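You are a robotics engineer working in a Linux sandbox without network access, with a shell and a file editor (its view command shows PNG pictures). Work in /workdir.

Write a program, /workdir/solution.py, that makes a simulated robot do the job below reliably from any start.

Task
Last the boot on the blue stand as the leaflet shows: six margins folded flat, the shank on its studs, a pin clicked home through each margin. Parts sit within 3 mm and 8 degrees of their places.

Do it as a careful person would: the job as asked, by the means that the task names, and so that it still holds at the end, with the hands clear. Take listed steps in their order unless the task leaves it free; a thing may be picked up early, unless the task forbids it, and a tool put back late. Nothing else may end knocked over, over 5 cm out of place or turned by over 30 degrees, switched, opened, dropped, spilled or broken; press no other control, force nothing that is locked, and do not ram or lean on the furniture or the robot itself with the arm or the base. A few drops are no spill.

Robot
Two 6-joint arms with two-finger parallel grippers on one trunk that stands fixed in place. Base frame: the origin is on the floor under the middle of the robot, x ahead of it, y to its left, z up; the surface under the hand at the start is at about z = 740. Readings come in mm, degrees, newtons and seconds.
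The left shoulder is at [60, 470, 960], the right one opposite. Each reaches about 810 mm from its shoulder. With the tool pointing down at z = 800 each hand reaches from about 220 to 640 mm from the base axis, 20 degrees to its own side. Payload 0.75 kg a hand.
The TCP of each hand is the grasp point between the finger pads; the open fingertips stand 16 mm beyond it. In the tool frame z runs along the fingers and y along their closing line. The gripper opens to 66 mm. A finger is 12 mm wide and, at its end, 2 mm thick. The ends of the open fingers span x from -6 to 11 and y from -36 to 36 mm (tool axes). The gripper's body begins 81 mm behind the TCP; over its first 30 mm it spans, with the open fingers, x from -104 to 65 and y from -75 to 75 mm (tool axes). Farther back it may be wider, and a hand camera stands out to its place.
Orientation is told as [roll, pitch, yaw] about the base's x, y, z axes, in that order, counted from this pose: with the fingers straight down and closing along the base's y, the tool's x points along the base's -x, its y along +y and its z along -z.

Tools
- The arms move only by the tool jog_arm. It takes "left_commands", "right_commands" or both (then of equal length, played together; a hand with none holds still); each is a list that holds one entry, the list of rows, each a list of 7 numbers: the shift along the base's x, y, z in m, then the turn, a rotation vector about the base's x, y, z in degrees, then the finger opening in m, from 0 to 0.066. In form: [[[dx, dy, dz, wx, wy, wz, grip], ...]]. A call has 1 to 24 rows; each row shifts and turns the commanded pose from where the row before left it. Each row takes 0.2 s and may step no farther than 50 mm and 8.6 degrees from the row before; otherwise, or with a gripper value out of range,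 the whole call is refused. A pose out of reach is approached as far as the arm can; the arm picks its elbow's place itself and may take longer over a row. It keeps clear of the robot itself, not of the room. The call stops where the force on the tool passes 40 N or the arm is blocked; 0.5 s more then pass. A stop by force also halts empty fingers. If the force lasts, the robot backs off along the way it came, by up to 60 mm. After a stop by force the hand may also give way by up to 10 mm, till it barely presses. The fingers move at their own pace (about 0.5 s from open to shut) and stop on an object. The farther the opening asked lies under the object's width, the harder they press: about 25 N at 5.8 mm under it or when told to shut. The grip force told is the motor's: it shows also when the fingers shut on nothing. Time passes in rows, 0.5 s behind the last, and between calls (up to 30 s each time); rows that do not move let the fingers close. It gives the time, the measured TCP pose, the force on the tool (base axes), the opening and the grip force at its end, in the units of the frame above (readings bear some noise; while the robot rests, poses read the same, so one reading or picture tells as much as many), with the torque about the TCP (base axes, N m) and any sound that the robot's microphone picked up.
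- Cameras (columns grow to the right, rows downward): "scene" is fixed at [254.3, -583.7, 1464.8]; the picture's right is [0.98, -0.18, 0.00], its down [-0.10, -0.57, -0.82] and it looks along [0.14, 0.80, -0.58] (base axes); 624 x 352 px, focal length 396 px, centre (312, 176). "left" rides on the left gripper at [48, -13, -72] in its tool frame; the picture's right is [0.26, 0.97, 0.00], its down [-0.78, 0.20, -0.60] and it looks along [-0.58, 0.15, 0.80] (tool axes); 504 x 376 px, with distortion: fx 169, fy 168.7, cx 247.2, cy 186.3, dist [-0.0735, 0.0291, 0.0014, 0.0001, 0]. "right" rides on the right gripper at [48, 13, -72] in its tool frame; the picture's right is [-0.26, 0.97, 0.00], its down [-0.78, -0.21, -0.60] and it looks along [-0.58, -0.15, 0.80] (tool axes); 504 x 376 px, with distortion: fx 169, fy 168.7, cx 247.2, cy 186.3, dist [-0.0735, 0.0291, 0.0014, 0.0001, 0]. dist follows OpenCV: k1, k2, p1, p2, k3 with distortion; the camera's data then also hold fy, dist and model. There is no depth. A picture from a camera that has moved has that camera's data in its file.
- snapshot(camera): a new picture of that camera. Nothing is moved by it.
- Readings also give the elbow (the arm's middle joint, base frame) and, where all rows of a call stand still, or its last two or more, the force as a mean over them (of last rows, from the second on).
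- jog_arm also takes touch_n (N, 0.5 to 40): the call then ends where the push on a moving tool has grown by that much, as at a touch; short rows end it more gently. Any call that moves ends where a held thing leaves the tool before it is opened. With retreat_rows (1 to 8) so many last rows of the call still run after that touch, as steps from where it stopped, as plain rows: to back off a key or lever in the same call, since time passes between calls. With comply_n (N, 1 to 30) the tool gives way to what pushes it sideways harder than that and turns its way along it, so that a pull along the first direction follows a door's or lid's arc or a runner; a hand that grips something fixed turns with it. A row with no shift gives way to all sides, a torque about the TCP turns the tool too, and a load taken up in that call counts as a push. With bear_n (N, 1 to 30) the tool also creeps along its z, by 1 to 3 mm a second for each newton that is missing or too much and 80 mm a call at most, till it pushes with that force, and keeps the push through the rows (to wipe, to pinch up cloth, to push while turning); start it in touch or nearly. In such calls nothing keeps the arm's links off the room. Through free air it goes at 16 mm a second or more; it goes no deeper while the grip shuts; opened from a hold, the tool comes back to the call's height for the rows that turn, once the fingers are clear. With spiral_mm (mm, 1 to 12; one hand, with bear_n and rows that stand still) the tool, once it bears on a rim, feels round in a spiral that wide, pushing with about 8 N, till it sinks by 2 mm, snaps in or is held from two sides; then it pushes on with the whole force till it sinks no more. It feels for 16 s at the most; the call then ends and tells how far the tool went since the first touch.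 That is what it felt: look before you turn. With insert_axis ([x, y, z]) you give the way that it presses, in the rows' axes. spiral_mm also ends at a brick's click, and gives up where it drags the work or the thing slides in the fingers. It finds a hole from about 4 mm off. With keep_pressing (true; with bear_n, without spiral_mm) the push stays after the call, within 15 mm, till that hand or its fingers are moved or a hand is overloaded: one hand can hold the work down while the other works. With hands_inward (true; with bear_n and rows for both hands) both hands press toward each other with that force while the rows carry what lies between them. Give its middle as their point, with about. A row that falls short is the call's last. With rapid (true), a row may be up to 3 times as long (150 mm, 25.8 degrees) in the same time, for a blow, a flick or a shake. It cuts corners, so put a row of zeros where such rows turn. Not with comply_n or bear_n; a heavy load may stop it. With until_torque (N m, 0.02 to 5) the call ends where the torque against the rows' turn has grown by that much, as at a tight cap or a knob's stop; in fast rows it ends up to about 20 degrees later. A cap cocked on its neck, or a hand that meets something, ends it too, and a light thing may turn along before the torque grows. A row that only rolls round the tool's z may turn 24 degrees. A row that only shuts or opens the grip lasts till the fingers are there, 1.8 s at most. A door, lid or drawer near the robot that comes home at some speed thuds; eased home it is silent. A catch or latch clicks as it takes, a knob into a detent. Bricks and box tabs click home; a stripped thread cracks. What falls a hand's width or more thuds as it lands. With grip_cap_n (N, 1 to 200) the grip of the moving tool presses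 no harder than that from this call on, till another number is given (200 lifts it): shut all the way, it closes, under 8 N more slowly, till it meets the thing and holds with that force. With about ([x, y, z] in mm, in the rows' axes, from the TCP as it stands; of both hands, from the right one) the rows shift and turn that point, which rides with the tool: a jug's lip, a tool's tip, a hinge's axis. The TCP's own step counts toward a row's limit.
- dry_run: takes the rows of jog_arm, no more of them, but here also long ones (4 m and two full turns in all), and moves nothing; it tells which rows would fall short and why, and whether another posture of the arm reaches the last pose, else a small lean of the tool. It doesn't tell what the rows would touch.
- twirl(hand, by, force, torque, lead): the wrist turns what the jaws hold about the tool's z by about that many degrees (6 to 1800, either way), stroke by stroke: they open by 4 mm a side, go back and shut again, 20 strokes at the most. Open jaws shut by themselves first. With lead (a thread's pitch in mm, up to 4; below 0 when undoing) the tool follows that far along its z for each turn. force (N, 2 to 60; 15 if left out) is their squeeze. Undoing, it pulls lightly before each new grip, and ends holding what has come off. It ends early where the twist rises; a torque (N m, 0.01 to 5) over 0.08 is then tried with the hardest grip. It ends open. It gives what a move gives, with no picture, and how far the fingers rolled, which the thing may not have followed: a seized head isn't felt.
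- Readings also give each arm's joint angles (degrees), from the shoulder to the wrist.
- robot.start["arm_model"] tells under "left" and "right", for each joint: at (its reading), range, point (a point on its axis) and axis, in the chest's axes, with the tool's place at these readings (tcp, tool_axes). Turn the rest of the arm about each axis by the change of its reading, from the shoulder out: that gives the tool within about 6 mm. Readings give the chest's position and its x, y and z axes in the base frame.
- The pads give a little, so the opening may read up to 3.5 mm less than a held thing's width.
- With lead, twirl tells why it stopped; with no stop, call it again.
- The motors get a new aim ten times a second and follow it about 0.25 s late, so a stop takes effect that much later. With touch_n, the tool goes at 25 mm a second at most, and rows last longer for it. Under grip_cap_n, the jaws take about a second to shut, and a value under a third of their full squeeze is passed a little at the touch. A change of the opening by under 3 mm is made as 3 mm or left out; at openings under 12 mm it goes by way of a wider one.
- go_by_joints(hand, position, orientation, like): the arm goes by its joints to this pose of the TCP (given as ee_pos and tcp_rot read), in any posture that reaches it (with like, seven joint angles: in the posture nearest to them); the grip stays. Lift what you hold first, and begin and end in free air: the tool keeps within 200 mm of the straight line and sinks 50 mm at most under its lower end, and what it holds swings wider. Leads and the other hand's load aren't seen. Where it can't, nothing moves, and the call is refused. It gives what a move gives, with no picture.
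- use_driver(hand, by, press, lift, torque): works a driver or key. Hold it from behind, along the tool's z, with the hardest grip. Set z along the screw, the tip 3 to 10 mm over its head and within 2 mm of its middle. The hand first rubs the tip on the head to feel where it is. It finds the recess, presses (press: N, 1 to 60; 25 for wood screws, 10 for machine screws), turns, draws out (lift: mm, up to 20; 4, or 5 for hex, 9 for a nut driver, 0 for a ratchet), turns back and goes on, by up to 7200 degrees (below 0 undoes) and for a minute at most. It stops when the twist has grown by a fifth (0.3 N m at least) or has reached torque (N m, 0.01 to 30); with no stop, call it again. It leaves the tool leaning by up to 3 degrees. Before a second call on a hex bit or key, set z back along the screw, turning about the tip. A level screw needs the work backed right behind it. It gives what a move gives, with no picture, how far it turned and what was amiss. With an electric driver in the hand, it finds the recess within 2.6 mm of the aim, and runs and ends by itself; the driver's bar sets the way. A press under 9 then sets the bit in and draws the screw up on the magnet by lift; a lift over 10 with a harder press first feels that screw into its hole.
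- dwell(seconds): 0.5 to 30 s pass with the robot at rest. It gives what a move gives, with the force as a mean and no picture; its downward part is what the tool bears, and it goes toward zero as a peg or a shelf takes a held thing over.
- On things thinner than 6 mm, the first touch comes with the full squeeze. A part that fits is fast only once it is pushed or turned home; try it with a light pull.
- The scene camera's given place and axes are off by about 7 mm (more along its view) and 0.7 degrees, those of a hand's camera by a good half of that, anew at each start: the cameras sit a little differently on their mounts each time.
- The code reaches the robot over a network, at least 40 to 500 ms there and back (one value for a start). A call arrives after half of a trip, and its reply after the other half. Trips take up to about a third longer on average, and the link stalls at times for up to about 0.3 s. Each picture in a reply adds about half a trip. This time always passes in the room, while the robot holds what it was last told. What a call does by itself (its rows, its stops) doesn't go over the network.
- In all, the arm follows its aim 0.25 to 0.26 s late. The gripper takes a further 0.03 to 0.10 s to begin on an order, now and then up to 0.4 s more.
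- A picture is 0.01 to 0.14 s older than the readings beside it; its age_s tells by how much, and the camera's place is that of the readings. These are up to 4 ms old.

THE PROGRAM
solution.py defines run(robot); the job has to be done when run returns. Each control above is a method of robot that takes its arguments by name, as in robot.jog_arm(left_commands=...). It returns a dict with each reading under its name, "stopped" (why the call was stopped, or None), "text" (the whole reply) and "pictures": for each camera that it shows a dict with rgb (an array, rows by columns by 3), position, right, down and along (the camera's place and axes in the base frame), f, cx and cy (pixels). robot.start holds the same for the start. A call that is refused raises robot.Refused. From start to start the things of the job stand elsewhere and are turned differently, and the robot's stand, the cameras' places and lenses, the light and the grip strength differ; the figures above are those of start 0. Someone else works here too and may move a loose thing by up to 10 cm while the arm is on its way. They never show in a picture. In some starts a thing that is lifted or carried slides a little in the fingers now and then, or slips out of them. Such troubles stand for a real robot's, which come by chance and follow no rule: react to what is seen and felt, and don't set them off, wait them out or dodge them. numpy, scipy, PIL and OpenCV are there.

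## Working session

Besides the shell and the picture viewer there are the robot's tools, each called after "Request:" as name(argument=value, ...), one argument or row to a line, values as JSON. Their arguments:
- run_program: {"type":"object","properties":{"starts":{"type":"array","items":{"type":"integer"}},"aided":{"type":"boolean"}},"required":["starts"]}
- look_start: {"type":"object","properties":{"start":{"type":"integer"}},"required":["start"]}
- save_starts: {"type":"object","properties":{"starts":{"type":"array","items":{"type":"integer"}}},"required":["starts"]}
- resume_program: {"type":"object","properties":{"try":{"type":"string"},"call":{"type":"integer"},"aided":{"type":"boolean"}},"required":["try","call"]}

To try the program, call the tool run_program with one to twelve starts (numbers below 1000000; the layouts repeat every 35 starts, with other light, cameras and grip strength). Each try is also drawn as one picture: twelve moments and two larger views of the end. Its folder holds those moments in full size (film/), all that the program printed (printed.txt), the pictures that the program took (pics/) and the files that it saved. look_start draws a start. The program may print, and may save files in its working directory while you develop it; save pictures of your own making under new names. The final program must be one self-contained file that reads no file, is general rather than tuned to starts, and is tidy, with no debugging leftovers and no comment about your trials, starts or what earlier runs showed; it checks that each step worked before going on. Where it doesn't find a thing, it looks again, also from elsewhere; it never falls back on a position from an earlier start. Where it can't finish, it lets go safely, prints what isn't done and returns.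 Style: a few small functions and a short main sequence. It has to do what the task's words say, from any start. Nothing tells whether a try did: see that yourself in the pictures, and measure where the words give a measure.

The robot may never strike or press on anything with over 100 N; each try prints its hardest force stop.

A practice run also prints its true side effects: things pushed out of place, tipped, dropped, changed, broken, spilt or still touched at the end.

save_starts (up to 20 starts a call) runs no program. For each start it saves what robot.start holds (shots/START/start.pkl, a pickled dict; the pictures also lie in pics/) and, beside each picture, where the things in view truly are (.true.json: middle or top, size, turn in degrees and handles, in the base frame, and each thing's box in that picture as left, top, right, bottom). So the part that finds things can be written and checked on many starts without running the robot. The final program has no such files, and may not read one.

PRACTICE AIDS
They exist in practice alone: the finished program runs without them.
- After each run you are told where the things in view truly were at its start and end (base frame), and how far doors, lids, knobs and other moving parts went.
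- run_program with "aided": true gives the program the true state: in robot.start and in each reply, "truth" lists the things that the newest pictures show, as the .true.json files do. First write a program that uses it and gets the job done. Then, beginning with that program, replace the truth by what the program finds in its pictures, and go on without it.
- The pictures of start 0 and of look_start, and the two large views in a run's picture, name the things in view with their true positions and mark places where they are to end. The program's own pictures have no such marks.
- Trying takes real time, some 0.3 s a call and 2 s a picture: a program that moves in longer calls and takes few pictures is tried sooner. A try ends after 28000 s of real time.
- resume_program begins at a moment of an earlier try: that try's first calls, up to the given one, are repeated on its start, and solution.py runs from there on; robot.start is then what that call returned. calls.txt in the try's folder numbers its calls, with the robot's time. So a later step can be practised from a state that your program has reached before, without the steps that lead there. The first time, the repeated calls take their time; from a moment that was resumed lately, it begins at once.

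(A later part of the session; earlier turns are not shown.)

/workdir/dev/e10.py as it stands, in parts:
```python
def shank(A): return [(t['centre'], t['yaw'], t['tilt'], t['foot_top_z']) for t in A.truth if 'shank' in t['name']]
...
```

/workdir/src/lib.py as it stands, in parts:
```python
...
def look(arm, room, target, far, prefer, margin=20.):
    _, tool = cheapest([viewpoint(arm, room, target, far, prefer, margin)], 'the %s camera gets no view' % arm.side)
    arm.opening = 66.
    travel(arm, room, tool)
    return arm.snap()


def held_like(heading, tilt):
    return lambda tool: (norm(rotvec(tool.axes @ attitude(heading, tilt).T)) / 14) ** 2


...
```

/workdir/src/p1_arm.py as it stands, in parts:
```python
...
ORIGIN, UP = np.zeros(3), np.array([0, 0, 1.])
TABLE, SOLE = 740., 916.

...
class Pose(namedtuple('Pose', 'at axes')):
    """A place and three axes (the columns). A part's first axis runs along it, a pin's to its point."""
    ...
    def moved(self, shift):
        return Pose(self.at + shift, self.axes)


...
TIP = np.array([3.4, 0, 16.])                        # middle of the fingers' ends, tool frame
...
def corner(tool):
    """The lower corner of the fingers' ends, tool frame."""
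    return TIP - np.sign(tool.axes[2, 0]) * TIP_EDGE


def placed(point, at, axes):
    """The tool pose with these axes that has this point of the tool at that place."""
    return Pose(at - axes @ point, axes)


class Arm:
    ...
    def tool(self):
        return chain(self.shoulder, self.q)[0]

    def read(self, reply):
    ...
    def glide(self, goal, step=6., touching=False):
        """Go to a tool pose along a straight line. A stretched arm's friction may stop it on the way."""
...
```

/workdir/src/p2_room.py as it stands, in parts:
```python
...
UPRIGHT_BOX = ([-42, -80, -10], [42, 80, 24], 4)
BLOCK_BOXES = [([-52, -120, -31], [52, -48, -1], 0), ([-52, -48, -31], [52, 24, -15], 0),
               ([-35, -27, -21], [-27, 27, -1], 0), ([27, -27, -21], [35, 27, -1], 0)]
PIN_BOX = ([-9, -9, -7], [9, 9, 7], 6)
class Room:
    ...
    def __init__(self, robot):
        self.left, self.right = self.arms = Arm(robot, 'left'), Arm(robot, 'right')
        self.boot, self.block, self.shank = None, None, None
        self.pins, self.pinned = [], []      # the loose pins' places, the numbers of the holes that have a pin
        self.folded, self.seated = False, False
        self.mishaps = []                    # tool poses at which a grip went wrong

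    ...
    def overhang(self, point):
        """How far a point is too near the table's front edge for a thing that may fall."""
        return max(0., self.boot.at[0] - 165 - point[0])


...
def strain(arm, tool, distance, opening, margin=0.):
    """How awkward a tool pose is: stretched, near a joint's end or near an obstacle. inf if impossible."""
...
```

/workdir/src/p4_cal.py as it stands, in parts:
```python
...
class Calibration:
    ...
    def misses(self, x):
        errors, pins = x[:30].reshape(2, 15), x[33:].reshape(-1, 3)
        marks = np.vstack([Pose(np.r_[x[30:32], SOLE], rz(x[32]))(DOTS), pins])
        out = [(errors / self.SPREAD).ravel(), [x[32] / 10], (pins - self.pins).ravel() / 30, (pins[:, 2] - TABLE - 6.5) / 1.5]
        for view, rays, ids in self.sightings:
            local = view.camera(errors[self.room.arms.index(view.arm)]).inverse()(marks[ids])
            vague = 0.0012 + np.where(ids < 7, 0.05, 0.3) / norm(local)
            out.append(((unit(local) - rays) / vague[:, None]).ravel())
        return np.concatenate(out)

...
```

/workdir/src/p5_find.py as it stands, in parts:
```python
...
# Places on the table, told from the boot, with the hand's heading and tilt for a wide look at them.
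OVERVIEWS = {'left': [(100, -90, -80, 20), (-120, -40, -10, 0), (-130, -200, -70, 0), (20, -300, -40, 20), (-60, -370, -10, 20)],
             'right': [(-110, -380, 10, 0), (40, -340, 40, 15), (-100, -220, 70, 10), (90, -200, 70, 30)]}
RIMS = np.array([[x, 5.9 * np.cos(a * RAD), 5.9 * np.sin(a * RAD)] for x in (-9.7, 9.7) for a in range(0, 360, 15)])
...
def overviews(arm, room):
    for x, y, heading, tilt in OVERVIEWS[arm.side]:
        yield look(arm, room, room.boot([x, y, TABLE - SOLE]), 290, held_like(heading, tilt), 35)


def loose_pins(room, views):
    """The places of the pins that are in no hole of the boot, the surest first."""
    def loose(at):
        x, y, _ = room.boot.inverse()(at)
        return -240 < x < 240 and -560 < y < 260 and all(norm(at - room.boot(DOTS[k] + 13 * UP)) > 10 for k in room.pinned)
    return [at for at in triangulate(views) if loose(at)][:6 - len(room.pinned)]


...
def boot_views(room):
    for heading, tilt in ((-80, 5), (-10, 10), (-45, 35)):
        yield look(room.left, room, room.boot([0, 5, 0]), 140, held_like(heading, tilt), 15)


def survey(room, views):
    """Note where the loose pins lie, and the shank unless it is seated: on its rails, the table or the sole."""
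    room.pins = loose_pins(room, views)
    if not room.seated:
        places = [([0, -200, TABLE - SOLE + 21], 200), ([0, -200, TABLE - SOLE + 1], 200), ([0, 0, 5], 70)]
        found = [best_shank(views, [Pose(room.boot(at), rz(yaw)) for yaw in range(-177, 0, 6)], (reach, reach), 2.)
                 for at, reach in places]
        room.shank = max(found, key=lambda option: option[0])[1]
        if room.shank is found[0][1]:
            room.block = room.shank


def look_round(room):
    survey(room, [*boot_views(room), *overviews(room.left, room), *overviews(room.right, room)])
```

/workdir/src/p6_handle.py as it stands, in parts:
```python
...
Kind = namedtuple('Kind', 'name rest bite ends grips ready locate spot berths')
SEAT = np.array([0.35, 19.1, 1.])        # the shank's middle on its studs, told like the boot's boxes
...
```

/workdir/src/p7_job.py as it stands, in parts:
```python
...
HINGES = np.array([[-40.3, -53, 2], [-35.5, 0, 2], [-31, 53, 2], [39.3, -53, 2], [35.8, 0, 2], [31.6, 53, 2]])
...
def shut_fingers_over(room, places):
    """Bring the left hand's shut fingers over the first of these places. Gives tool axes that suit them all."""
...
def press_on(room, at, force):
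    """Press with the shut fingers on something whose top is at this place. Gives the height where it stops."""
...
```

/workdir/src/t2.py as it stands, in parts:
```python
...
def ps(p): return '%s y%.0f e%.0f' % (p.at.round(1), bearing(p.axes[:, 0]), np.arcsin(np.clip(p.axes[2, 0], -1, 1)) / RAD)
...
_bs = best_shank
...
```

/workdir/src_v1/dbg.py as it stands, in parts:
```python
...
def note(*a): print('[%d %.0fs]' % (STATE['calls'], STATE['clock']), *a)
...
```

```bash
cd /workdir && cat src/p6_handle.py src/p7_job.py src/dbg.py src/t2.py
```

```text
# ---------------------------------------------------------------- handling the parts

# rest: how high its middle lies over what bears it; bite: how far the fingertips reach below that; ends: its
# outermost points; grips: the hand's headings against it and its tilts; ready: the grips to set it with.
Kind = namedtuple('Kind', 'name rest bite ends grips ready locate spot berths')
SEAT = np.array([0.35, 19.1, 1.])        # the shank's middle on its studs, told like the boot's boxes
HOME = 13.                               # the height of a pin head's middle over the insole once it has clicked


def lean(held):
    """The angle from the tool's x to a held part's axis, towards the tool's z."""
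    return bearing(held.axes[::2, 0])


def level_tilt(held):
    """The hand's tilt at which a held part is level."""
    return (80 - lean(held)) % 180 - 80


def pin_berths(room, held):
    """The tool poses that have the held pin home in the next hole."""
    home = room.boot(DOTS[next_hole(room)] + HOME * UP)
    if not 28 < lean(held) < 66:
        return []
    return [placed(held.at, home, attitude(heading, 90 - lean(held))) for heading in range(-90, 91, 15)]


def shank_berths(room, held):
    """The tool poses that have the held shank on its studs."""
    yaw = bearing(room.boot.axes @ (DOTS[8] - DOTS[7]))
    return [placed(held.at, room.boot(SEAT), attitude(yaw + half, level_tilt(held))) for half in (0, 180)]


def next_hole(room):
    return next(k for k in (3, 4, 5, 0, 1, 2) if k not in room.pinned)


PIN = Kind('pin', 6., 5., np.array([[-10, 0, 0], [22, 0, 0]]),
           list(product((0, 12, -12, 25, -25, 180, 192, 168, 205, 155), range(-35, 56, 10))), [(180, -35)],
           lambda room, pin: locate_pin(room, pin.at), spot_pin, pin_berths)
SHANK = Kind('shank', 1., 2.5, np.array([[-48, 0, 0], [48, 0, 0]]),
             list(product((0, 180), range(-10, 31, 5))), [(0, 15), (180, 15)], locate_shank, spot_shank, shank_berths)


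def grip_pose(kind, part, skew, tilt):
    depth = (kind.bite - TIP_EDGE[0] * abs(np.sin(tilt * RAD))) / np.cos(tilt * RAD)
    return placed(TIP - depth * UP, part.at, attitude(bearing(part.axes[:, 0]) + skew, tilt))


def in_hand(tool, part):
    """A part's pose in the tool frame once the pads have centred and squared it."""
    local = tool.inverse() * part
    return Pose(local.at * [1, 0, 1], ry(-bearing(local.axes[::2, 0])))


def easiest_berth(room, kind, held):
    distance = room.obstacles()
    return min(((strain(room.left, tool, distance, 22), tool) for tool in kind.berths(room, held)),
               key=lambda option: option[0], default=(np.inf, None))


def grip_options(room, kind, part):
    """Cost, arm, tool pose, and whether the part can be set from that grip without being laid down again."""
    distance, upright = room.obstacles(but=part.at), abs(part.axes[2, 0]) > 0.8
    grips = product(range(0, 360, 15), (-35, 35, 45, 55)) if upright else kind.grips
    for (skew, tilt), arm in product(grips, room.arms):
        tool = grip_pose(kind, part, skew, tilt)
        cost = strain(arm, tool.moved(UP), distance, 26)
        if cost < np.inf:
            cost += strain(arm, tool.moved(35 * UP), distance, 26) / 2 + ((tilt - 12) / (45 if kind is PIN else 12)) ** 2
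            cost += 12 * (part.axes[:, 0] @ tool.axes[:, 1]) ** 2
            cost += sum(6 for bad in room.mishaps if norm(bad.at - tool.at) < 20 and norm(rotvec(bad.axes @ tool.axes.T)) < 18)
            held = in_hand(tool, part)
            yield cost + 8 + (max(0, -35 - level_tilt(held), level_tilt(held) - 55) / 4) ** 2, arm, tool, False
            if arm is room.left:
                yield cost + easiest_berth(room, kind, held)[0] / 2, arm, tool, True


def check_hold(arm):
    """Make sure that the part is still in the fingers, and see how far along it has slid."""
    kind = arm.kind
    if not 8 < arm.width < 15:
        arm.held = None if arm.width <= 8 else arm.held
        raise Trouble('the %s is not in the fingers as it should be' % kind.name)
    seen = arm.tool.inverse() * kind.spot(arm.snap(), arm.tool * arm.held)
    arm.held = arm.held.moved(arm.held.axes[:, 0] * (arm.held.axes[:, 0] @ (seen.at - arm.held.at)))


def take(arm, room, kind, part, tool):
    """Pick a part up, after a last look at it. On the table the fingertips feel for its height."""
    room.mishaps.append(tool)
    arm.opening = 26.
    travel(arm, room, tool.moved(35 * UP))
    seen = kind.spot(arm.snap(), part)
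    tool, tip = tool.moved(seen.at - part.at), corner(tool)
    arm.glide(tool.moved(10 * UP))
    arm.settle(tool.moved(10 * UP))
    arm.glide(tool.moved(UP), step=3, touching=True)
    if seen.at[2] < TABLE + kind.rest + 3 and abs(seen.axes[2, 0]) < 0.2:
        seen = Pose(np.r_[seen.at[:2], arm.touch(tip) + kind.rest], rz(bearing(seen.axes[:, 0])))
        arm.relax()
    else:
        arm.settle(tool, within=0.6)
    if arm.tool(tip)[2] > tool(tip)[2] + 3.5:
        raise Trouble('the fingers meet something beside the %s' % kind.name)
    arm.grip(0)
    arm.kind, arm.held = kind, in_hand(arm.tool, seen)
    room.pins = [pin for pin in room.pins if norm(pin - part.at) > 14]
    arm.glide(arm.tool.moved(35 * UP), step=8)
    check_hold(arm)
    room.mishaps.pop()


def let_go(arm, opening=26):
    arm.relax()
    arm.grip(opening)
    arm.held = None
    arm.glide(arm.tool.moved(35 * UP), step=8)


def laying_options(arm, room):
    """Cost and tool pose for laying the held part on a free spot where the left hand gets a good grip."""
    distance, kind, held = room.obstacles(), arm.kind, arm.held
    around = np.array([end + 28 * rz(a)[:, 0] for end in kind.ends for a in range(0, 360, 45)])
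    for x, y, heading in product(range(-150, 51, 33), range(-410, 81, 35), range(-180, 180, 20)):
        spot = room.boot([x, y, TABLE - SOLE + kind.rest])
        tool = placed(held.at, spot, attitude(heading, np.clip(level_tilt(held), -38, 58)))
        part = Pose(spot, rz(bearing(tool.axes @ held.axes[:, 0])))
        if max(stretch(arm, tool), stretch(room.left, tool) - 130) < 590 and distance(part(around)).min() > kind.rest - 0.1:
            onward = min(strain(room.left, grip_pose(kind, part, *grip).moved(UP), distance, 26) for grip in kind.ready)
            yield onward + strain(arm, tool.moved(2 * UP), distance, 26) + max(room.overhang(end) for end in part(around)) / 10, tool


def lay_down(arm, room):
    """Lay the held part on the table. Gives its pose there."""
    _, tool = cheapest(laying_options(arm, room), 'there is no free spot on the table')
    travel(arm, room, tool.moved(35 * UP))
    arm.glide(tool.moved(3 * UP))
    arm.touch(TIP, 4.)
    at = arm.tool * arm.held
    part = Pose(np.r_[at.at[:2], TABLE + arm.kind.rest], rz(bearing(at.axes[:, 0])))
    let_go(arm)
    if arm.kind is PIN:
        room.pins.append(part.at)
    return part


def fetch(room, kind, part):
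    """Get a part into the left hand so that it can be set, by way of the table if need be."""
    for _ in range(3):
        part = kind.locate(room, part)
        _, arm, tool, ready = cheapest(grip_options(room, kind, part), 'no hand gets a grip on the %s' % kind.name)
        take(arm, room, kind, part, tool)
        if ready:
            return
        part = lay_down(arm, room)
    raise Trouble('the left hand gets no good grip on the %s' % kind.name)


# ---------------------------------------------------------------- the steps of the job

HINGES = np.array([[-40.3, -53, 2], [-35.5, 0, 2], [-31, 53, 2], [39.3, -53, 2], [35.8, 0, 2], [31.6, 53, 2]])
# Where to feel for a hole: mm ahead of the hand and beside it.
PROBES = [(0, 0), (2.5, 0), (-2.5, 0), (0, 2.5), (0, -2.5), (5, 0), (-5, 0), (3, 2.5), (-3, -2.5), (3, -2.5), (-3, 2.5), (7.5, 0), (-7.5, 0)]


def shut_fingers_over(room, places):
    """Bring the left hand's shut fingers over the first of these places. Gives tool axes that suit them all."""
    arm, distance = room.left, room.obstacles(but=places[-1])
    _, axes = cheapest(((sum(strain(arm, placed(TIP, at + 28 * UP, attitude(heading, tilt)), distance, 0) for at in places)
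                         + ((tilt - 12) / 12) ** 2 + (heading / 60) ** 2, attitude(heading, tilt))
                        for heading, tilt in product(range(-90, 46, 15), range(5, 36, 10))), 'the left hand does not reach the sole')
    over = placed(TIP, places[0] + 28 * UP, axes)
    if arm.opening == 0 and norm(arm.tool.at - over.at) < 130 and norm(rotvec(arm.tool.axes @ axes.T)) < 20:
        arm.glide(over, step=15)
    else:
        travel(arm, room, over)
        arm.grip(0)
    arm.settle(over, within=1.5)
    return axes


def fold(room, k):
    """Sweep a margin over with the shut fingers and press it down. True if it then lies low."""
    arm, inward = room.left, np.array([-np.sign(HINGES[k, 0]), 0, 0])
    sweep = [room.boot(HINGES[k] + ahead * inward + height * UP) for ahead, height in ((-15, 10), (8, 10), (15, 6))]
    axes = shut_fingers_over(room, sweep)
    for at in sweep:
        arm.glide(placed(TIP, at, axes), step=4, touching=at is not sweep[0])
    tip = corner(arm.tool)
    arm.touch(tip)
    arm.press(-14 * UP, tip)
    height = arm.tool(tip)[2] - SOLE
    arm.relax()
    arm.glide(placed(TIP, sweep[-1] + 32 * UP, axes), step=12)
    return height < 5


def covered(room, view, k):
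    """Whether a margin covers the white insole to both sides of its hole."""
    grey = view.colours(room.boot(np.array([[DOTS[k] + [0, y, 2] for y in (-12, -8, 8, 12)],
                                            [[x, y, 0] for x in (-8, 8) for y in (-88, -80)]]))).mean(2)
    return np.median(grey[0]) < 0.6 * np.median(grey[1])


def fold_side(room, margins):
    for _ in range(3):
        low = [fold(room, k) for k in margins]
        view = look(room.left, room, room.boot([0, -10, 0]), 150, held_like(-80, 10), 15)
        margins = [k for k, flat in zip(margins, low) if not (flat and covered(room, view, k))]
        if not margins:
            return
    raise Trouble('a margin will not lie flat')


def seek(room, clear, sinks):
    """Carry the held part to its berth and feel round it, from this height over it, till sinks(arm, height of the berth)."""
    arm = room.left
    _, berth = cheapest([easiest_berth(room, arm.kind, arm.held)], 'the %s is held askew' % arm.kind.name)
    home = berth(arm.held.at)
    travel(arm, room, berth.moved((clear + 20) * UP))
    ahead, beside = np.cross(berth.axes[:, 1], UP), berth.axes[:, 1]
    for count, (x, y) in enumerate(PROBES):
        if count % 4 == 0:
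            check_hold(arm)
        point = arm.held(arm.kind.ends[1] * (arm.kind is PIN))
        goal = placed(arm.held.at, home + x * ahead + y * beside, berth.axes)
        arm.glide(goal.moved((clear + 3) * UP), step=4)
        arm.settle(goal.moved((clear + 2) * UP), point, 0.4)
        arm.glide(goal.moved((clear - 3) * UP), step=2, touching=True)
        if sinks(arm, point, goal(point)[2]):
            return
        arm.relax()
        arm.glide(arm.tool.moved(7 * UP), step=4)
        if arm.width < 8:
            check_hold(arm)
    raise Trouble('the %s does not go in' % arm.kind.name)


def shank_sinks(arm, point, seat):
    return arm.touch(point, 5.) - seat < 3.3


def pin_sinks(arm, point, home):
    """Push harder and harder for as long as the pin is deeper than its point could be beside the hole."""
    for force in (6, 9, 12, 15, 18, 21, 24, 27):
        arm.press(-force * UP, point)
        if arm.clicked:
            arm.press(-min(force + 2, 24) * UP, point)
            return True
        if arm.tool(point)[2] - home > max(11.5 - 0.3 * force, 6.5):
            return False
    return True


def press_on(room, at, force):
    """Press with the shut fingers on something whose top is at this place. Gives the height where it stops."""
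    arm = room.left
    axes = shut_fingers_over(room, [at])
    arm.glide(placed(TIP, at + 7 * UP, axes))
    arm.settle(placed(TIP, at + 7 * UP, axes))
    arm.touch(TIP)
    for push in np.linspace(6, force, 5)[1:]:
        arm.press(-push * UP, TIP)
    height = arm.tool(TIP)[2]
    arm.relax()
    arm.glide(arm.tool.moved(30 * UP), step=12)
    return height


def studs_show(room, view):
    """Whether the brass of both studs shows."""
    patches = [view.colours(level_grid(room.boot(stud + 2 * UP), (1.5, 1.5), 0.5)) for stud in DOTS[7:]]
    return all(((patch[..., :2].mean(2) - patch[..., 2]) / (patch.mean(2) + 30)).max() > 0.2 for patch in patches)


def set_shank(room):
    fetch(room, SHANK, room.shank)
    seek(room, 7, shank_sinks)
    let_go(room.left, 19)
    press_on(room, room.boot(SEAT + 4 * UP), 10)
    views = list(boot_views(room))
    seat = Pose(room.boot(SEAT), room.boot.axes @ rz(-90))
    score, seen = best_shank(views, [seat.moved(rise * UP) for rise in range(8)], (8, 8), 0.5)
    if score < 0.5 or norm(seen.at - seat.at) > 4 or not any(studs_show(room, view) for view in views):
        raise Trouble('the shank is not on its studs')
    room.seated = True


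def set_pin(room):
    if not room.pins:
        raise Trouble('no more pins are to be seen')
    room.pins = room.pins[1:] + room.pins[:1]
    fetch(room, PIN, Pose(room.pins[-1], np.eye(3)))
    clicks = room.left.clicks
    seek(room, 11.5, pin_sinks)
    hole = next_hole(room)
    let_go(room.left)
    if room.left.clicks == clicks:
        press_on(room, room.boot(DOTS[hole] + (HOME + 14) * UP), 27)
    if room.left.clicks == clicks:
        raise Trouble('a pin has not clicked')
    room.pinned.append(hole)


def free_hands(room):
    """Lay down whatever is held and take the hands away."""
    for arm in room.arms:
        arm.relax()
        arm.glide(arm.tool.moved(25 * UP))
        if arm.held and arm.width > 5:
            lay_down(arm, room)
        arm.held = None


def persist(room, step):
    """Do a step; when it goes wrong, free the hands, look round and begin it again."""
    for _ in range(5):
        try:
            return step(room)
        except Trouble:
            free_hands(room)
            look_round(room)
    step(room)


# ---- development harness (not part of the final program)
import pickle, time, signal, traceback, functools
np.set_printoptions(precision=2, suppress=True, linewidth=190)
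LOG = dict(views=[], moves=[], notes=[], start=None)
STATE = dict(truth=None, clock=0., calls=0, t0=time.time(), arms={})
def note(*a): print('[%d %.0fs]' % (STATE['calls'], STATE['clock']), *a)
class Spy:
    def __init__(s, robot): s.r = robot; s.start = robot.start; s.Refused = robot.Refused
    def jog_arm(s, **kw):
        r = s.r.jog_arm(**kw); STATE['calls'] += 1; STATE['clock'] = r['clock']; side = list(kw)[0].split('_')[0]
        extra = [k for k in r['text'].split('\n') if k.split(':')[0].split('_')[0].split(' ')[0] not in ('clock', 'left', 'right', 'chest', 'stops') or 'short' in k]
        if extra: note('TEXT', str(extra)[:260])
        STATE['force'] = r[side + '_wrist_force']; STATE['reply'] = r
        return r
    def snapshot(s, camera):
        r = s.r.snapshot(camera=camera); STATE['calls'] += 1; STATE['truth'] = r.get('truth'); STATE['pic'] = r['pictures'][camera]; return r
_read, _snap, _init = Arm.read, Arm.snap, Arm.__init__
def init(s, robot, side): _init(s, robot, side); STATE['arms'][side] = s
def read(s, r):
    _read(s, r)
    if hasattr(s, 'aim'): LOG['moves'].append(dict(side=s.side, call=STATE['calls'], aim=s.aim.copy(), raw=s.raw.copy(), error=s.error.copy(), force=np.array(r[s.side + '_wrist_force']), torque=np.array(r[s.side + '_wrist_torque']), width=s.width, opening=s.opening, way=s.way.copy()))
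def snap(s):
    v = _snap(s); import sys; v.k = len(LOG['views']); f = sys._getframe(1)
    pic = dict(STATE['pic']); pic['rgb'] = cv2.imencode('.png', np.ascontiguousarray(pic['rgb']))[1]
    LOG['views'].append(dict(side=s.side, call=STATE['calls'], raw=s.raw.copy(), error=s.error.copy(), mount=tuple(s.mount), pic=pic, truth=STATE['truth'], width=s.width, by=f.f_code.co_name + '<' + f.f_back.f_code.co_name))
    return v
Arm.read, Arm.snap, Arm.__init__ = read, snap, init
def guard(main):
    def run(robot):
        def bang(*a): raise KeyboardInterrupt('watchdog')
        signal.signal(signal.SIGALRM, bang); signal.alarm(3000)
        LOG['start'] = robot.start.get('truth')
        try: main(Spy(robot))
        except BaseException: print(traceback.format_exc())
        note('END real %.0f s, cpu %.0f s, %d pictures' % (time.time() - STATE['t0'], time.process_time(), len(LOG['views'])))
        LOG['errors'] = {k: a.error for k, a in STATE['arms'].items()}
        pickle.dump(LOG, open('log.pkl', 'wb')); print(' ' * 1900)
    return run
def traced(name, show):
    f = globals()[name]
    @functools.wraps(f)
    def g(*a, **k):
        try: r = f(*a, **k)
        except Trouble as e:
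            note('  TROUBLE in', name, e); raise
        t = show(r, *a, **k)
        if t is not None: note(name, t)
        return r
    globals()[name] = g; return g
def ps(p): return '%s y%.0f e%.0f' % (p.at.round(1), bearing(p.axes[:, 0]), np.arcsin(np.clip(p.axes[2, 0], -1, 1)) / RAD)
def truth(word, at):
    T = [t for t in STATE['truth'] or [] if word in t['name']]
    if not T: return ''
    t = min(T, key=lambda t: norm(t['centre'] - at)); return 'TRUE %s y%s t%s' % (t['centre'], t['yaw'], t['tilt'])
def att(t): return 'h%.0f t%.0f' % (bearing(np.cross(t.axes[:, 1], UP)), np.arcsin(np.clip(-t.axes[2, 0], -1, 1)) / RAD)
def vk(): return 'v%d' % (len(LOG['views']) - 1)
traced('calibrate', lambda r, room: '%s %s boot %s' % (room.left.error, room.right.error, ps(room.boot)))
traced('survey', lambda r, room, views: '%s shank %s pins %s' % (vk(), ps(room.shank), np.array(room.pins).round().tolist()))
traced('fold', lambda r, room, k: None if r else '%d NOT LOW' % k)
traced('covered', lambda r, room, v, k: None if r else '%d NOT COVERED' % k)
traced('fold_side', lambda r, room, m: '%s %s' % (vk(), [t['now'] for t in STATE['truth'] or [] if 'now' in t]))
traced('fit_pin', lambda r, blobs, at: None if r[1] < 0.7 else 'miss %.2f %s' % (r[1], ps(r[0])))
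_bs = best_shank
def best_shank(views, planes, reach, cell):
    r = _bs(views, planes, reach, cell); note('  best_shank', len(views), len(planes), '%.2f' % r[0], ps(r[1])); return r
_sh = shaft
def shaft(v, p): r = _sh(v, p); STATE.setdefault('sh', []).append(round(float(r), 2)); return r
def pop(k): return STATE.pop(k, None)
traced('locate_pin', lambda r, room, at: '%s %s shaft %s %s' % (vk(), ps(r), pop('sh'), truth('lasting pin', r.at)))
traced('locate_shank', lambda r, room, s: '%s %s %s' % (vk(), ps(r), truth('shank', r.at)))
traced('spot_pin', lambda r, v, p: '%s by %s shape %.2f' % (vk(), ((r.at - p.at) @ p.axes).round(1), np.abs(outline_miss(blob_at(v, p.at, 7)[0], p)[1]).mean()))
traced('spot_shank', lambda r, v, p: '%s by %s' % (vk(), ((r.at - p.at) @ p.axes).round(1)))
PIN = PIN._replace(spot=spot_pin); SHANK = SHANK._replace(spot=spot_shank, locate=locate_shank)
traced('take', lambda r, arm, room, kind, part, tool: '%s %s w%.1f held %s a%.0f %s' % (arm.side, att(tool), arm.width, arm.held.at.round(1), lean(arm.held), truth(kind.name.replace('pin', 'lasting pin'), arm.tool.at)))
traced('lay_down', lambda r, arm, room: '%s %s %s' % (arm.side, att(arm.tool), ps(r)))
traced('cheapest', lambda r, o, t: None if r[0] < 12 else 'cost %.1f (%s)' % (r[0], t))
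traced('press_on', lambda r, room, at, f: '%.1f' % (r - at[2]))
traced('studs_show', lambda r, room, v: 'v%d %s' % (v.k, r))
traced('shank_sinks', lambda r, arm, p, z: '%s %.1f at %s' % (r, arm.tool(p)[2] - z, (arm.tool(p) - ROOM[0].boot(SEAT))[:2].round(1)))
_press, _touch = Arm.press, Arm.touch
def press(s, force, point, ahead=0.5): _press(s, force, point, ahead); STATE.setdefault('pr', []).append((round(float(-force[2])), s.tool(point)[2]))
def touch(s, point, force=6.):
    pop('pr'); r = _touch(s, point, force); note('  touch', s.side, [round(float(z), 1) for _, z in pop('pr')]); return r
Arm.press, Arm.touch = press, touch
_ps = pin_sinks
def pin_sinks(arm, p, z):
    pop('pr'); h = ROOM[0].boot(DOTS[next_hole(ROOM[0])]); a = arm.tool(p) - h; r = _ps(arm, p, z)
    note('pin_sinks', r, att(arm.tool), 'from', a[:2].round(1), 'to', (arm.tool(p) - h)[:2].round(1), ' '.join('%d:%.1f' % (f, y - z) for f, y in pop('pr'))); return r
for n in ('set_pin', 'set_shank', 'fetch', 'seek', 'check_hold', 'route', 'drive'): traced(n, lambda *a, **k: None)
ROOM = []
def main(robot):
    room = Room(robot); ROOM.append(room); LOG['room'] = st = {}
    views = calibrate(room); LOG['boot'] = tuple(room.boot); LOG['pins'] = list(room.pins)
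    survey(room, views)
    fold_side(room, [0, 1, 2]); fold_side(room, [3, 4, 5]); room.folded = True
    persist(room, set_shank)
    for _ in range(6): persist(room, set_pin)
    views = list(boot_views(room))
    note('final', np.array([room.boot.inverse()(p) for p in triangulate(views) if p[2] > 900]).round(1).tolist())
    for arm in room.arms: park(arm, room)
    note('DONE')
run = guard(main)
```

```bash
cd /workdir && cat dev/off.py dev/sh.py dev/dry.py dev/lay.py; ls runs shots | head -80; ls runs/015_start35
```

```text
# offline helpers: rebuild views from a try's log
import sys,pickle,glob; sys.path.insert(0,'/workdir/src')
from lib import *
import lib
np.set_printoptions(precision=2, suppress=True, linewidth=190)
class FakeArm:
    def __init__(s,side,mount,error): s.side,s.mount,s.error=side,Pose(*mount),np.r_[error,np.zeros(15-len(error))]; s.raw=np.zeros(6)
def load(run,final=True):
    if not run.startswith('runs'): run=glob.glob('/workdir/runs/%s*'%run)[0]
    L=pickle.load(open(run+'/log.pkl','rb')); arms={}; V=[]
    for k,v in enumerate(L['views']):
        a=arms.setdefault(v['side'],FakeArm(v['side'],v['mount'],L['errors'][v['side']])); a.raw=v['raw']
        p=dict(v['pic']); p['rgb']=cv2.imdecode(p['rgb'],1); w=View(a,p); w.k=k; w.log=v; V.append(w)
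    return L,arms,V
def sheet(ims,cols,out='/workdir/v/a.png',scale=1):
    ims=[cv2.resize(np.clip(i,0,255).astype(np.uint8),None,fx=scale,fy=scale,interpolation=cv2.INTER_CUBIC if scale>1 else cv2.INTER_AREA) for i in ims]
    h=max(i.shape[0] for i in ims); w=max(i.shape[1] for i in ims); M=np.zeros((-(-len(ims)//cols)*h,cols*w,3),np.uint8)
    for k,i in enumerate(ims): M[k//cols*h:k//cols*h+i.shape[0],k%cols*w:k%cols*w+i.shape[1]]=i
    cv2.imwrite(out,M[...,::-1])
def tag(v,t=None):
    im=v.rgb.astype(np.uint8).copy(); cv2.putText(im,str(v.k if t is None else t),(4,22),0,.7,(255,255,0),2); return im
from off import *
L,arms,V=load(sys.argv[1])
sheet([tag(V[int(k)]) for k in sys.argv[2:]],3 if len(sys.argv)>6 else 2,scale=1 if len(sys.argv)>6 else 1.4)
# dry run of the planning with a perfect fake robot
from off import *
from lay import layout
import time,json
class Rb: pass
def ghost(n):
    r=Rb(); r.start=pickle.load(open('/workdir/shots/%d/start.pkl'%n,'rb')); room=Room(r); l=layout(n)
    room.boot=Pose(l['B'].astype(float),np.eye(3)); room.folded=True
    if l['shank']: s=l['shank'][0]; room.shank=room.block=Pose(np.array(s['centre'])-[0,0,1],rz(s['yaw']))
    P=[Pose(np.array(t['centre'],float),rz(t['yaw'])@ry(90-t['tilt']))*Pose(np.array([-6.,0,0]),np.eye(3)) for t in l['pins']]
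    room.pins=[p.at for p in P]
    return room,P
def att(t): return 'h%.0f t%.0f' % (bearing(np.cross(t.axes[:, 1], UP)), np.arcsin(np.clip(-t.axes[2, 0], -1, 1)) / RAD)
if __name__=='__main__':
  for n in map(int,sys.argv[1:]):
    room,P=ghost(n); out=[]; t=time.time()
    for kind,p in [(SHANK,room.shank)]*(room.shank is not None)+[(PIN,p) for p in P]:
        try:
            c,arm,tool,ready=cheapest(grip_options(room,kind,p),'none'); s='%s%s %s %.0f'%(arm.side[0],'!' if ready else '',att(tool),c)
            if not ready and len(out)<2:
                arm.kind,arm.held=kind,in_hand(tool,p); c,t2=cheapest(laying_options(arm,room),'nolay'); s+=' lay %s %s %.0f'%((t2*arm.held).at[:2].round(),att(t2),c); arm.held=None
        except Trouble as e: s='%s %s'%(e,p.at.round())
        out.append(s)
    print(n,' | '.join(out),'%.0fs'%(time.time()-t))
import json,glob,numpy as np
def layout(s):
    T=[]
    for f in sorted(glob.glob('/workdir/shots/%d/pics/*.true.json'%s)):
        for t in json.load(open(f))['things']:
            if not any(u['name']==t['name'] and u['centre']==t['centre'] for u in T): T.append(t)
    g=lambda n:[t for t in T if t['name']==n]
    m=g('near waist margin'); B=np.array(m[0]['pivot'])+[31.7,-27,-2] if m else np.array(g('far waist margin')[0]['pivot'])+[-32.3,-27,-2]
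    return dict(B=B,pins=g('red lasting pin'),shank=g('steel shank'),block=g('pin block'),leaf=g('lasting leaflet'),T=T)
if __name__=='__main__':
    for s in range(35):
        l=layout(s); f=lambda ts:' '.join('(%d,%d,%d|%d%s)'%(*t['centre'],t['yaw'],'' if t['tilt'] in(0,90) else ' t%d'%t['tilt']) for t in ts)
        print(s,l['B'][:2].round(),'S',f(l['shank']),'L',[ (np.array(t['centre'])-l['B'])[:2].round().tolist()+[t['yaw']] for t in l['leaf']],'P',f(l['pins']).replace(',746',''))
    print(l['leaf'])
    print(sorted({t['name'] for s in range(35) for t in layout(s)['T']}))
runs:
002_start1
004_start0
005_start0
005_start1
006_start0
006_start2
007_start0
008_start0
009_start0
010_start0
011_start0
012_start0
013_start0
014_start35
014_start36
014_start37
014_start38
015_start35
015_start38

shots:
0
1
10
11
12
13
14
15
16
17
18
19
2
20
21
22
23
24
25
26
27
28
29
3
30
31
32
33
34
35
36
37
38
39
4
5
6
7
8
9
calls.txt
film
film.png
log.pkl
pics
printed.txt
solution.py
```

View /workdir/start0/pics/000_scene.png

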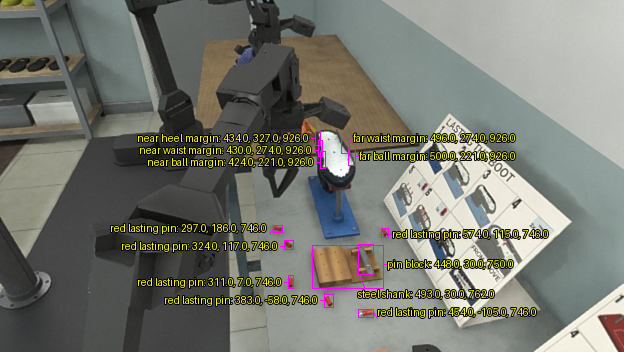

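```bash
cd /workdir && python dev/lay.py | cut -c1-230 | head -37; grep '^\[' runs/015_start38/printed.txt | cut -c1-220 | head -60
```

```text
0 [463. 274.] S (493,30,762|-90) L [] P (311,7|82) (574,115|-91) (383,-58|104) (324,117|-60) (454,-105|-177) (297,186|150)
1 [463. 274.] S (400,52,762|-68) L [] P (528,-72|35) (402,-85|10) (443,55|11) (560,86|72) (325,104|66)
2 [463. 174.] S (475,-90,762|-87) L [] P (407,48,750|-144 t105) (286,0|-175) (445,-209|-38) (517,-198|174) (539,-56|-90)
3 [463. 174.] S (493,-70,762|-90) L [] P (341,-69|-125) (371,76|164) (288,126|-6) (383,-195|23) (310,-169|146) (481,-193|19)
4 [463. 224.] S (493,-20,762|-90) L [] P (356,155|66) (409,109,751|-180 t110) (346,8|-81) (589,-49|-121) (291,-65|150) (550,-133|-33)
5 [463. 174.] S (493,-70,762|-90) L [] P (477,14,750|-97 t106) (355,57|-36) (370,107|81) (569,-103|90) (478,-181|-116) (402,-227|95)
6 [463. 174.] S (477,-110,762|-100) L [] P (537,-150|179) (301,117|-9) (568,-149|-91) (562,-59|24)
7 [513. 224.] S (543,-20,762|-90) L [] P (425,85|159) (505,37,750|152 t108) (582,-171|27) (402,-119|-115) (338,94|-78) (466,-105|-136)
8 [463. 174.] S  L [] P (279,-31|91) (318,-103|-103) (374,-154|-37) (577,-124|44) (527,-166|-125)
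9 [413. 274.] S (456,33,762|-90) L [] P (312,140|80) (265,-36|165) (420,64,752|162) (525,-29|-36) (270,52|-163) (333,264|89)
10 [463. 174.] S (493,-70,762|-90) L [] P (292,126|-141) (402,-150|13) (392,-212|13) (360,-92|-36) (380,72|-153) (582,-56|104)
11 [463. 174.] S (493,-70,762|-90) L [] P (586,-40|105) (555,-92|-63) (375,70|138) (313,22|9) (306,-105|174) (535,-200|-178)
12 [413. 224.] S (443,-20,762|-90) L [] P (289,163|158) (514,-17|94) (301,-75|-44) (288,69|20) (418,38,747|110 t93) (318,-177|-125)
13 [413. 274.] S (443,30,762|-90) L [] P (265,95|114) (281,214|103) (302,140|-18) (363,-125|73) (487,-93|105) (536,67|6)
14 [413. 224.] S (455,-21,762|-89) L [] P (485,66|-85) (377,66,750|-67 t106) (254,-23|-87) (531,87|-133) (293,144|48) (311,-116|-155)
15 [463. 224.] S (469,-16,762|-89) L [] P (434,-166|-65) (534,-54|65) (547,-157|55) (537,45|14) (364,161|-122) (547,9|22)
16 [413. 224.] S (478,6,762|-91) L [] P (418,-135|178) (285,-35|-175) (295,2|151) (392,-85|134) (256,185|82) (332,-146|-107)
17 [513. 224.] S (543,-20,762|-90) L [] P (356,180|-88) (583,60|-174) (496,-178|-78) (509,-59,752|171) (492,10,764|173) (467,-123|179)
18 [463. 174.] S (493,-70,762|-90) L [] P (561,-187|-151) (500,-169|62) (300,41|-180) (348,60|-13) (337,-53|63)
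19 [513. 224.] S (547,-5,762|-83) L [] P (384,-32|30) (455,-128|-17) (644,73|100) (364,5|-5) (510,22,752|15) (350,205|-112)
20 [463. 174.] S (493,-70,762|-90) L [] P (312,-218|-108) (546,-3|87) (330,-36|-3) (343,11|-79) (471,-198|80) (300,-151|-41)
21 [413. 324.] S (443,80,762|-90) L [] P (466,-50|123) (271,30|-81) (326,216|-178) (265,216|-160) (450,-3|20) (415,-51|-112)
22 [413. 224.] S (443,-20,762|-90) L [] P (328,175|153) (534,-42|-12) (329,-134|121) (273,-54|-108)
23 [513. 224.] S (543,-20,762|-90) L [] P (387,13|1) (522,-109|15) (392,126|16) (344,-113|21) (505,9,752|-174) (411,-110|-161)
24 [463. 174.] S (493,-70,762|-90) L [] P (579,-30|-88) (376,90|14) (525,-78,751|-30 t112) (555,-149|-50) (421,-202|-106) (328,-112|100)
25 [413. 224.] S (443,-20,762|-90) L [] P (399,37,747|15 t93) (363,-136|-159) (268,-78|-54) (487,-135|120) (298,111|109) (270,195|91)
26 [463. 324.] S (512,93,762|-93) L [] P (286,134|28) (343,233|-5) (347,90|37) (495,-51|-59) (561,-65|-78) (412,3|-34)
27 [463. 174.] S (479,-68,762|-86) L [] P (359,42|-134) (581,-87|163) (495,-179|18) (443,-95,752|1) (383,147|-63) (318,0|138)
28 [463. 224.] S (493,-20,762|-90) L [] P (641,188|139) (579,-53|180) (293,-52|-97) (458,11,752|-27) (309,31|5)
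29 [413. 324.] S (443,80,762|-90) L [] P (423,4|140) (281,90|82) (535,-8|118) (340,49,764|38 t1) (291,146|63)
30 [463. 174.] S (493,-70,762|-90) L [] P (543,-98|-132) (447,-198|66) (338,31|-106) (405,49|173) (334,-196|-138) (301,-46|-18)
31 [413. 224.] S (445,-36,762|-92) L [] P (303,-21|-30) (484,63|-125) (330,52|154) (516,-65|114) (516,1|55) (285,101|113)
32 [463. 174.] S (493,-70,762|-90) L [] P (500,-203|-87) (384,76|63) (290,50|-156) (375,129|46) (565,-50|121) (336,-186|16)
33 [463. 174.] S (509,-44,762|-92) L [] P (415,-202|70) (314,11|-17) (323,-156|-141) (485,-174|-39) (566,-137|68)
34 [413.  24.] S (443,-220,762|-90) L [] P (320,-29|-4) (557,-107|103) (337,-307|-9) (275,-134|-155) (340,-135|63) (551,-248|35)
[]
['black top piece', 'brown heel lift', 'cream heel lift', 'far ball margin', 'far heel margin', 'far waist margin', 'near ball margin', 'near heel margin', 'near waist margin', 'orange heel lift', 'pin block', 'red lasting pin', '
[59 119s] calibrate [ 0.78 -0.33  0.2  -1.73  0.64  0.98  0.58 -3.41 -4.86  0.26 -0.28 -0.11  0.1   1.46 -0.97] [-0.04 -0.85  0.45  0.86 -0.79  2.57 -2.1  -1.29 -0.81  0.15  0.3   0.35 -0.1  -1.42 -3.63] boot [461.7 175.
[59 119s]   best_shank 9 30 1.09 [492.9 -69.8 761. ] y-93 e0
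[59 119s]   best_shank 9 30 0.84 [574.9 -72.1 741. ] y-3 e0
[59 119s]   best_shank 9 30 0.55 [436.2 107.  921. ] y-171 e0
[59 119s] survey v26 shank [492.9 -69.8 761. ] y-93 e0 pins [[376.0, 75.0, 747.0], [345.0, -63.0, 746.0], [478.0, -194.0, 746.0], [378.0, -196.0, 746.0], [316.0, -172.0, 746.0], [281.0, 128.0, 746.0]]
[68 149s]   touch left [918.4, 918.3]
[78 162s]   touch left [918.5, 918.4]
[88 175s]   touch left [918.5, 918.6]
[93 184s] fold_side v27 [74.1, -0.0, 76.6, 74.5, -0.0, -0.0]
[101 198s]   touch left [919.0, 918.9]
[116 216s]   touch left [918.9, 918.8]
[126 229s]   touch left [918.3, 918.2]
[131 237s] fold_side v28 [-0.0, -0.0, -0.0, -0.0, -0.0, -0.0]
[138 256s]   best_shank 2 21 1.96 [493.9 -68.8 761. ] y-90 e0
[138 256s]   best_shank 2 25 2.25 [493.4 -68.8 763. ] y-90 e0
[138 256s] locate_shank v30 [493.4 -68.8 763. ] y-90 e0 TRUE [493.0, -70.0, 762.0] y-90.0 t0
[140 260s]   best_shank 1 1 2.51 [493.4 -68.3 763. ] y-90 e0
[140 260s] spot_shank v31 by [-0.5 -0.   0. ]
[151 271s]   best_shank 1 1 2.09 [493.9 -68.2 794.2] y-90 e0
[151 271s] spot_shank v32 by [ 0.5  0.  -0. ]
[151 271s] take right h90 t25 w12.0 held [ 3.1  0.  15.4] a-25 TRUE [493.0, -70.0, 794.0] y-90.0 t0
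[154 280s]   touch right [743.7]
[157 284s] lay_down right h60 t25 [346.   80.7 741. ] y-120 e0
[165 309s]   best_shank 2 21 1.75 [345.2  81.2 741. ] y-120 e0
[165 309s]   best_shank 2 25 2.02 [345.2  81.2 741. ] y-120 e0
[165 309s] locate_shank v34 [345.2  81.2 741. ] y-120 e0 TRUE [346.0, 80.0, 742.0] y-120.0 t0
[167 311s]   best_shank 1 1 1.56 [345.8  81.4 741. ] y-120 e0
[167 311s] spot_shank v35 by [-0.5  0.5  0. ]
[177 321s]   touch left [740.1, 739.9]
[181 325s]   best_shank 1 1 0.99 [347.1  78.4 775.4] y-121 e0
[181 325s] spot_shank v36 by [ 1.   0.5 -0. ]
[181 325s] take left h60 t20 w12.0 held [ 4.5  0.  16.6] a-20 TRUE [348.0, 78.0, 777.0] y-120.0 t0
[185 331s]   touch left [741.8, 741.7]
[188 335s] lay_down left h60 t20 [346.9  79.6 741. ] y-120 e0
[194 357s]   best_shank 2 21 1.69 [347.4  80.4 741. ] y-120 e0
[194 357s]   best_shank 2 25 2.02 [347.2  80.  742. ] y-119 e0
[194 357s] locate_shank v38 [347.2  80.  742. ] y-119 e0 TRUE [348.0, 79.0, 742.0] y-119.0 t0
[196 359s]   best_shank 1 1 1.42 [347.6  79.7 742. ] y-119 e0
[196 359s] spot_shank v39 by [0.  0.5 0. ]
[206 369s]   touch left [739.8, 739.8]
[210 373s]   best_shank 1 1 1.14 [348.6  77.1 775.1] y-119 e0
[210 373s] spot_shank v40 by [0.5 0.5 0. ]
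[210 373s] take left h61 t15 w11.8 held [ 2.4  0.  16.7] a-15 TRUE [350.0, 76.0, 777.0] y-119.0 t0
[214 379s]   touch left [741.1, 741.0]
[217 383s] lay_down left h60 t14 [344.8  81.2 741. ] y-120 e0
[217 383s]   TROUBLE in fetch the left hand gets no good grip on the shank
[217 383s]   TROUBLE in set_shank the left hand gets no good grip on the shank
[248 442s]   best_shank 12 30 0.69 [316.9 -97.9 761. ] y-177 e0
[248 442s]   best_shank 12 30 1.06 [344.9  83.7 741. ] y-123 e0
[248 442s]   best_shank 12 30 0.63 [469.2 146.3 921. ] y-9 e0
[248 442s] survey v52 shank [344.9  83.7 741. ] y-123 e0 pins [[477.0, -194.0, 746.0], [385.0, 68.0, 746.0], [345.0, -63.0, 746.0], [378.0, -196.0, 746.0], [316.0, -172.0, 746.0], [281.0, 128.0, 746.0]]
[255 480s]   best_shank 2 21 1.64 [345.2  82.3 741. ] y-120 e0
[255 480s]   best_shank 2 25 1.95 [344.5  82.2 741. ] y-120 e0
[255 480s] locate_shank v54 [344.5  82.2 741. ] y-120 e0 TRUE [345.0, 81.0, 742.0] y-120.0 t0
[257 482s]   best_shank 1 1 1.56 [344.8  82.6 741. ] y-120 e0
[257 482s] spot_shank v55 by [-0.5 -0.   0. ]
[266 491s]   touch left [739.9]
[270 495s]   best_shank 1 1 1.08 [343.5  81.6 776.3] y-120 e0
[270 495s] spot_shank v56 by [1.  0.5 0. ]
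[270 495s] take left h60 t20 w11.8 held [ 6.2  0.  16. ] a-20 TRUE [345.0, 81.0, 778.0] y-120.0 t0
```

```bash
cd /workdir && python - <<'E'
import re
def sub(f,a,b):
    s=open(f).read(); assert s.count(a)==1,(f,a,s.count(a)); open(f,'w').write(s.replace(a,b))
# survey
s=open('src/p5_find.py').read()
i=s.index('def survey'); 
s=s[:i]+'''def survey(room, views):
    """Note where the loose pins lie, and the shank unless it is seated: on its rails, the table or the sole."""
    room.pins = loose_pins(room, views)
    if not room.seated:
        places = [([0, -130, RAILS - SOLE], (200, 330)), ([0, -130, TABLE + 2 - SOLE], (200, 360)), ([0, 0, 5], (30, 70))]
        score, room.shank = max((best_shank(views, Pose(room.boot(at), np.eye(3)), reach, 2., spins=range(-177, 0, 6))
                                 for at, reach in places), key=lambda option: option[0])
        if score > 0.7 and abs(room.shank.at[2] - RAILS) < 1:
            room.block = room.shank


def look_round(room):
    """Survey the table anew, from other places than the last time."""
    room.rounds += 1
    survey(room, [*boot_views(room), *overviews(room.left, room), *overviews(room.right, room)])
'''
open('src/p5_find.py','w').write(s)
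sub('src/p5_find.py','''    for x, y, heading, tilt in OVERVIEWS[arm.side]:
        yield look(arm, room, room.boot([x, y, TABLE - SOLE]), 290, held_like(heading, tilt), 35)''',
'''    swing = np.sin(np.array([1.3, 2.2, 4.1]) * room.rounds)
    for x, y, heading, tilt in OVERVIEWS[arm.side]:
        target = room.boot([x + 30 * swing[0], y + 50 * swing[1], TABLE - SOLE])
        yield look(arm, room, target, 290, held_like(heading + 25 * swing[2], tilt), 35)''')
sub('src/p5_find.py',"[(100, -90, -80, 20), (-120, -40, -10, 0),","[(100, -90, -80, 20), (-120, 80, -40, 0), (-120, -60, -10, 0),")
sub('src/p5_find.py',"(-130, -200, -70, 0), (20, -300, -40, 20), (-60, -370, -10, 20)],","(-130, -200, -70, 0), (20, -300, -40, 20),\n                      (-60, -370, -10, 20)],")
sub('src/p1_arm.py',"TABLE, SOLE = 740., 916.","TABLE, RAILS, SOLE = 740., 762., 916.      # heights of the table, of the shank on its rails and of the insole")
sub('src/p2_room.py',"""BLOCK_BOXES = [([-52, -120, -31], [52, -48, -1], 0), ([-52, -48, -31], [52, 24, -15], 0),
               ([-35, -27, -21], [-27, 27, -1], 0), ([27, -27, -21], [35, 27, -1], 0)]""",
"""BLOCK_BOXES = [([-52, -120, -32], [52, -48, -2], 0), ([-52, -48, -32], [52, 24, -16], 0),
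               ([-35, -27, -22], [-27, 27, -2], 0), ([27, -27, -22], [35, 27, -2], 0)]""")
sub('src/p2_room.py',"        self.mishaps = []  ","        self.rounds = 0                      # how often the table was surveyed anew\n        self.mishaps = []  ")
sub('src/p4_cal.py',"- TABLE - 6.5) / 1.5]","- TABLE - 6.2) / 0.7]")
f='src/p6_handle.py'
sub(f,"SEAT = np.array([0.35, 19.1, 1.])","SEAT = np.array([0.35, 19.1, 2.])")
sub(f,"SHANK = Kind('shank', 1., 2.5,","SHANK = Kind('shank', 2., 3.5,")
sub(f,"(strain(room.left, tool, distance, 22), tool)","(strain(room.left, tool.moved(7 * UP), distance, 20), tool)")
sub(f,"    if seen.at[2] < TABLE + kind.rest + 3 and abs(seen.axes[2, 0]) < 0.2:","    if abs(seen.at[2] - RAILS) > 6 and abs(seen.axes[2, 0]) < 0.15:")
sub(f,"for end in kind.ends for a in range(0, 360, 45)])","for end in (*kind.ends, ORIGIN) for a in range(0, 360, 45)])")
sub(f,"            yield onward + strain(arm, tool.moved(2 * UP), distance, 26) + max(room.overhang(end) for end in part(around)) / 10, tool",
"            aside = max(room.overhang(end) for end in part(around)) / 10 + ((y + 150) / 200) ** 2\n            yield onward + aside + strain(arm, tool.moved(2 * UP), distance, 26), tool")
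f='src/p7_job.py'
sub(f,"""    sweep = [room.boot(HINGES[k] + ahead * inward + height * UP) for ahead, height in ((-15, 10), (8, 10), (15, 6))]
    axes = shut_fingers_over(room, sweep)
    for at in sweep:
        arm.glide(placed(TIP, at, axes), step=4, touching=at is not sweep[0])
    tip = corner(arm.tool)
""","""    outside, over, down = (room.boot(HINGES[k] + ahead * inward + height * UP) for ahead, height in ((-15, 10), (6, 10), (12, 5)))
    axes = shut_fingers_over(room, [outside, down])
    tip = corner(arm.tool)
    arm.glide(placed(TIP, outside, axes), step=4)
    arm.glide(placed(TIP, over, axes), step=4, touching=True)
    arm.glide(placed(tip, down, axes), step=4, touching=True)
""")
sub(f,"    arm.glide(placed(TIP, sweep[-1] + 32 * UP, axes), step=12)","    arm.glide(arm.tool.moved(36 * UP), step=12)")
sub(f,"press_on(room, room.boot(SEAT + 4 * UP), 10)","press_on(room, room.boot(SEAT + 3 * UP), 10)")
sub(f,"""    score, seen = best_shank(views, [seat.moved(rise * UP) for rise in range(8)], (8, 8), 0.5)
    if score < 0.5 or""","""    score, seen = best_shank(views, seat, (8, 8), 0.5, range(8), range(-6, 7, 2))
    if score < 1 or""")
f='src/t2.py'
sub(f,"""def best_shank(views, planes, reach, cell):
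    r = _bs(views, planes, reach, cell); note('  best_shank', len(views), len(planes), '%.2f' % r[0], ps(r[1])); return r""",
"""def best_shank(views, *a, **k):
    r = _bs(views, *a, **k); note('  best_shank', len(views), '%.2f' % r[0], ps(r[1])); return r""")
sub('dev/dry.py',"np.array(s['centre'])-[0,0,1]","np.array(s['centre'],float)")
E
./mk.sh src/t2.py && time python dev/dry.py 0 1 3 5 7 17 19 21 23 28 34
```

```text
0 l! h-90 t25 6 | r h82 t15 8 lay [ 346. -101.] h-40 t15 1 | l! h77 t-35 19 | r h104 t15 8 | l! h95 t-35 4 | r h3 t15 8 | l! h-42 t-35 2 0s
1 l! h-68 t10 0 | r h35 t25 8 lay [ 346. -101.] h-40 t25 1 | r h10 t15 8 | l h23 t5 12 | l h-83 t25 25 | l h-114 t15 8 0s
3 r h90 t25 10 lay [346.  79.] h60 t25 2 | r h55 t15 8 lay [313.   9.] h80 t15 2 | l h-16 t35 8 | l! h174 t-35 1 | r h23 t5 8 | r h146 t15 8 | r h19 t15 8 0s
5 r h90 t25 10 lay [346.   9.] h80 t25 3 | r h83 t45 12 lay [313. 114.] h100 t58 5 | l! h156 t-35 3 | l! h-124 t-35 4 | r h78 t45 9 | r h64 t15 8 | r h95 t15 8 0s
7 r h90 t30 26 lay [396.  59.] h80 t30 3 | l h159 t-15 8 lay [363. 164.] h80 t-15 2 | l h-3 t45 30 | r h27 t25 8 | r h65 t15 8 | l! h90 t-35 2 | r h44 t15 8 1s
17 r h90 t30 26 lay [396.  59.] h60 t30 2 | l! h92 t-35 1 | none [589.  61. 746.] | r h102 t15 8 | r h16 t35 11 | l! h-7 t45 1 | r h-1 t15 8 0s
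19 none [547.  -5. 762.] | l! h-175 t-35 6 | r h-17 t15 8 | none [645.  67. 746.] | l! h175 t-35 1 | l h3 t25 26 | l! h68 t-35 1 0s
21 l! h-90 t15 0 | r h111 t35 10 lay [296. -16.] h-20 t35 1 | l! h74 t-35 3 | l h2 t35 8 | l h-160 t15 8 | l! h175 t-35 4 | l! h80 t-35 3 0s
23 r h90 t30 26 lay [396.  59.] h60 t30 2 | l! h-179 t-35 1 | r h15 t25 8 | l! h-164 t-35 1 | r h-159 t15 8 | l h-6 t45 12 | r h19 t15 8 0s
28 r h90 t30 13 lay [346.  94.] h80 t30 2 | l h-41 t35 11 lay [313. 129.] h-100 t35 2 | r h12 t45 10 | l! h83 t-35 1 | l h-2 t15 25 | l! h-175 t-35 1 1s
34 r h-90 t10 8 lay [263. -71.] h-80 t10 4 | l! h176 t-35 1 | r h91 t45 11 | r h171 t15 8 | r h-155 t5 8 | r h-105 t-15 9 | r h35 t15 8 0s
real	0m5.392s
user	0m5.219s
sys	0m0.169s
```

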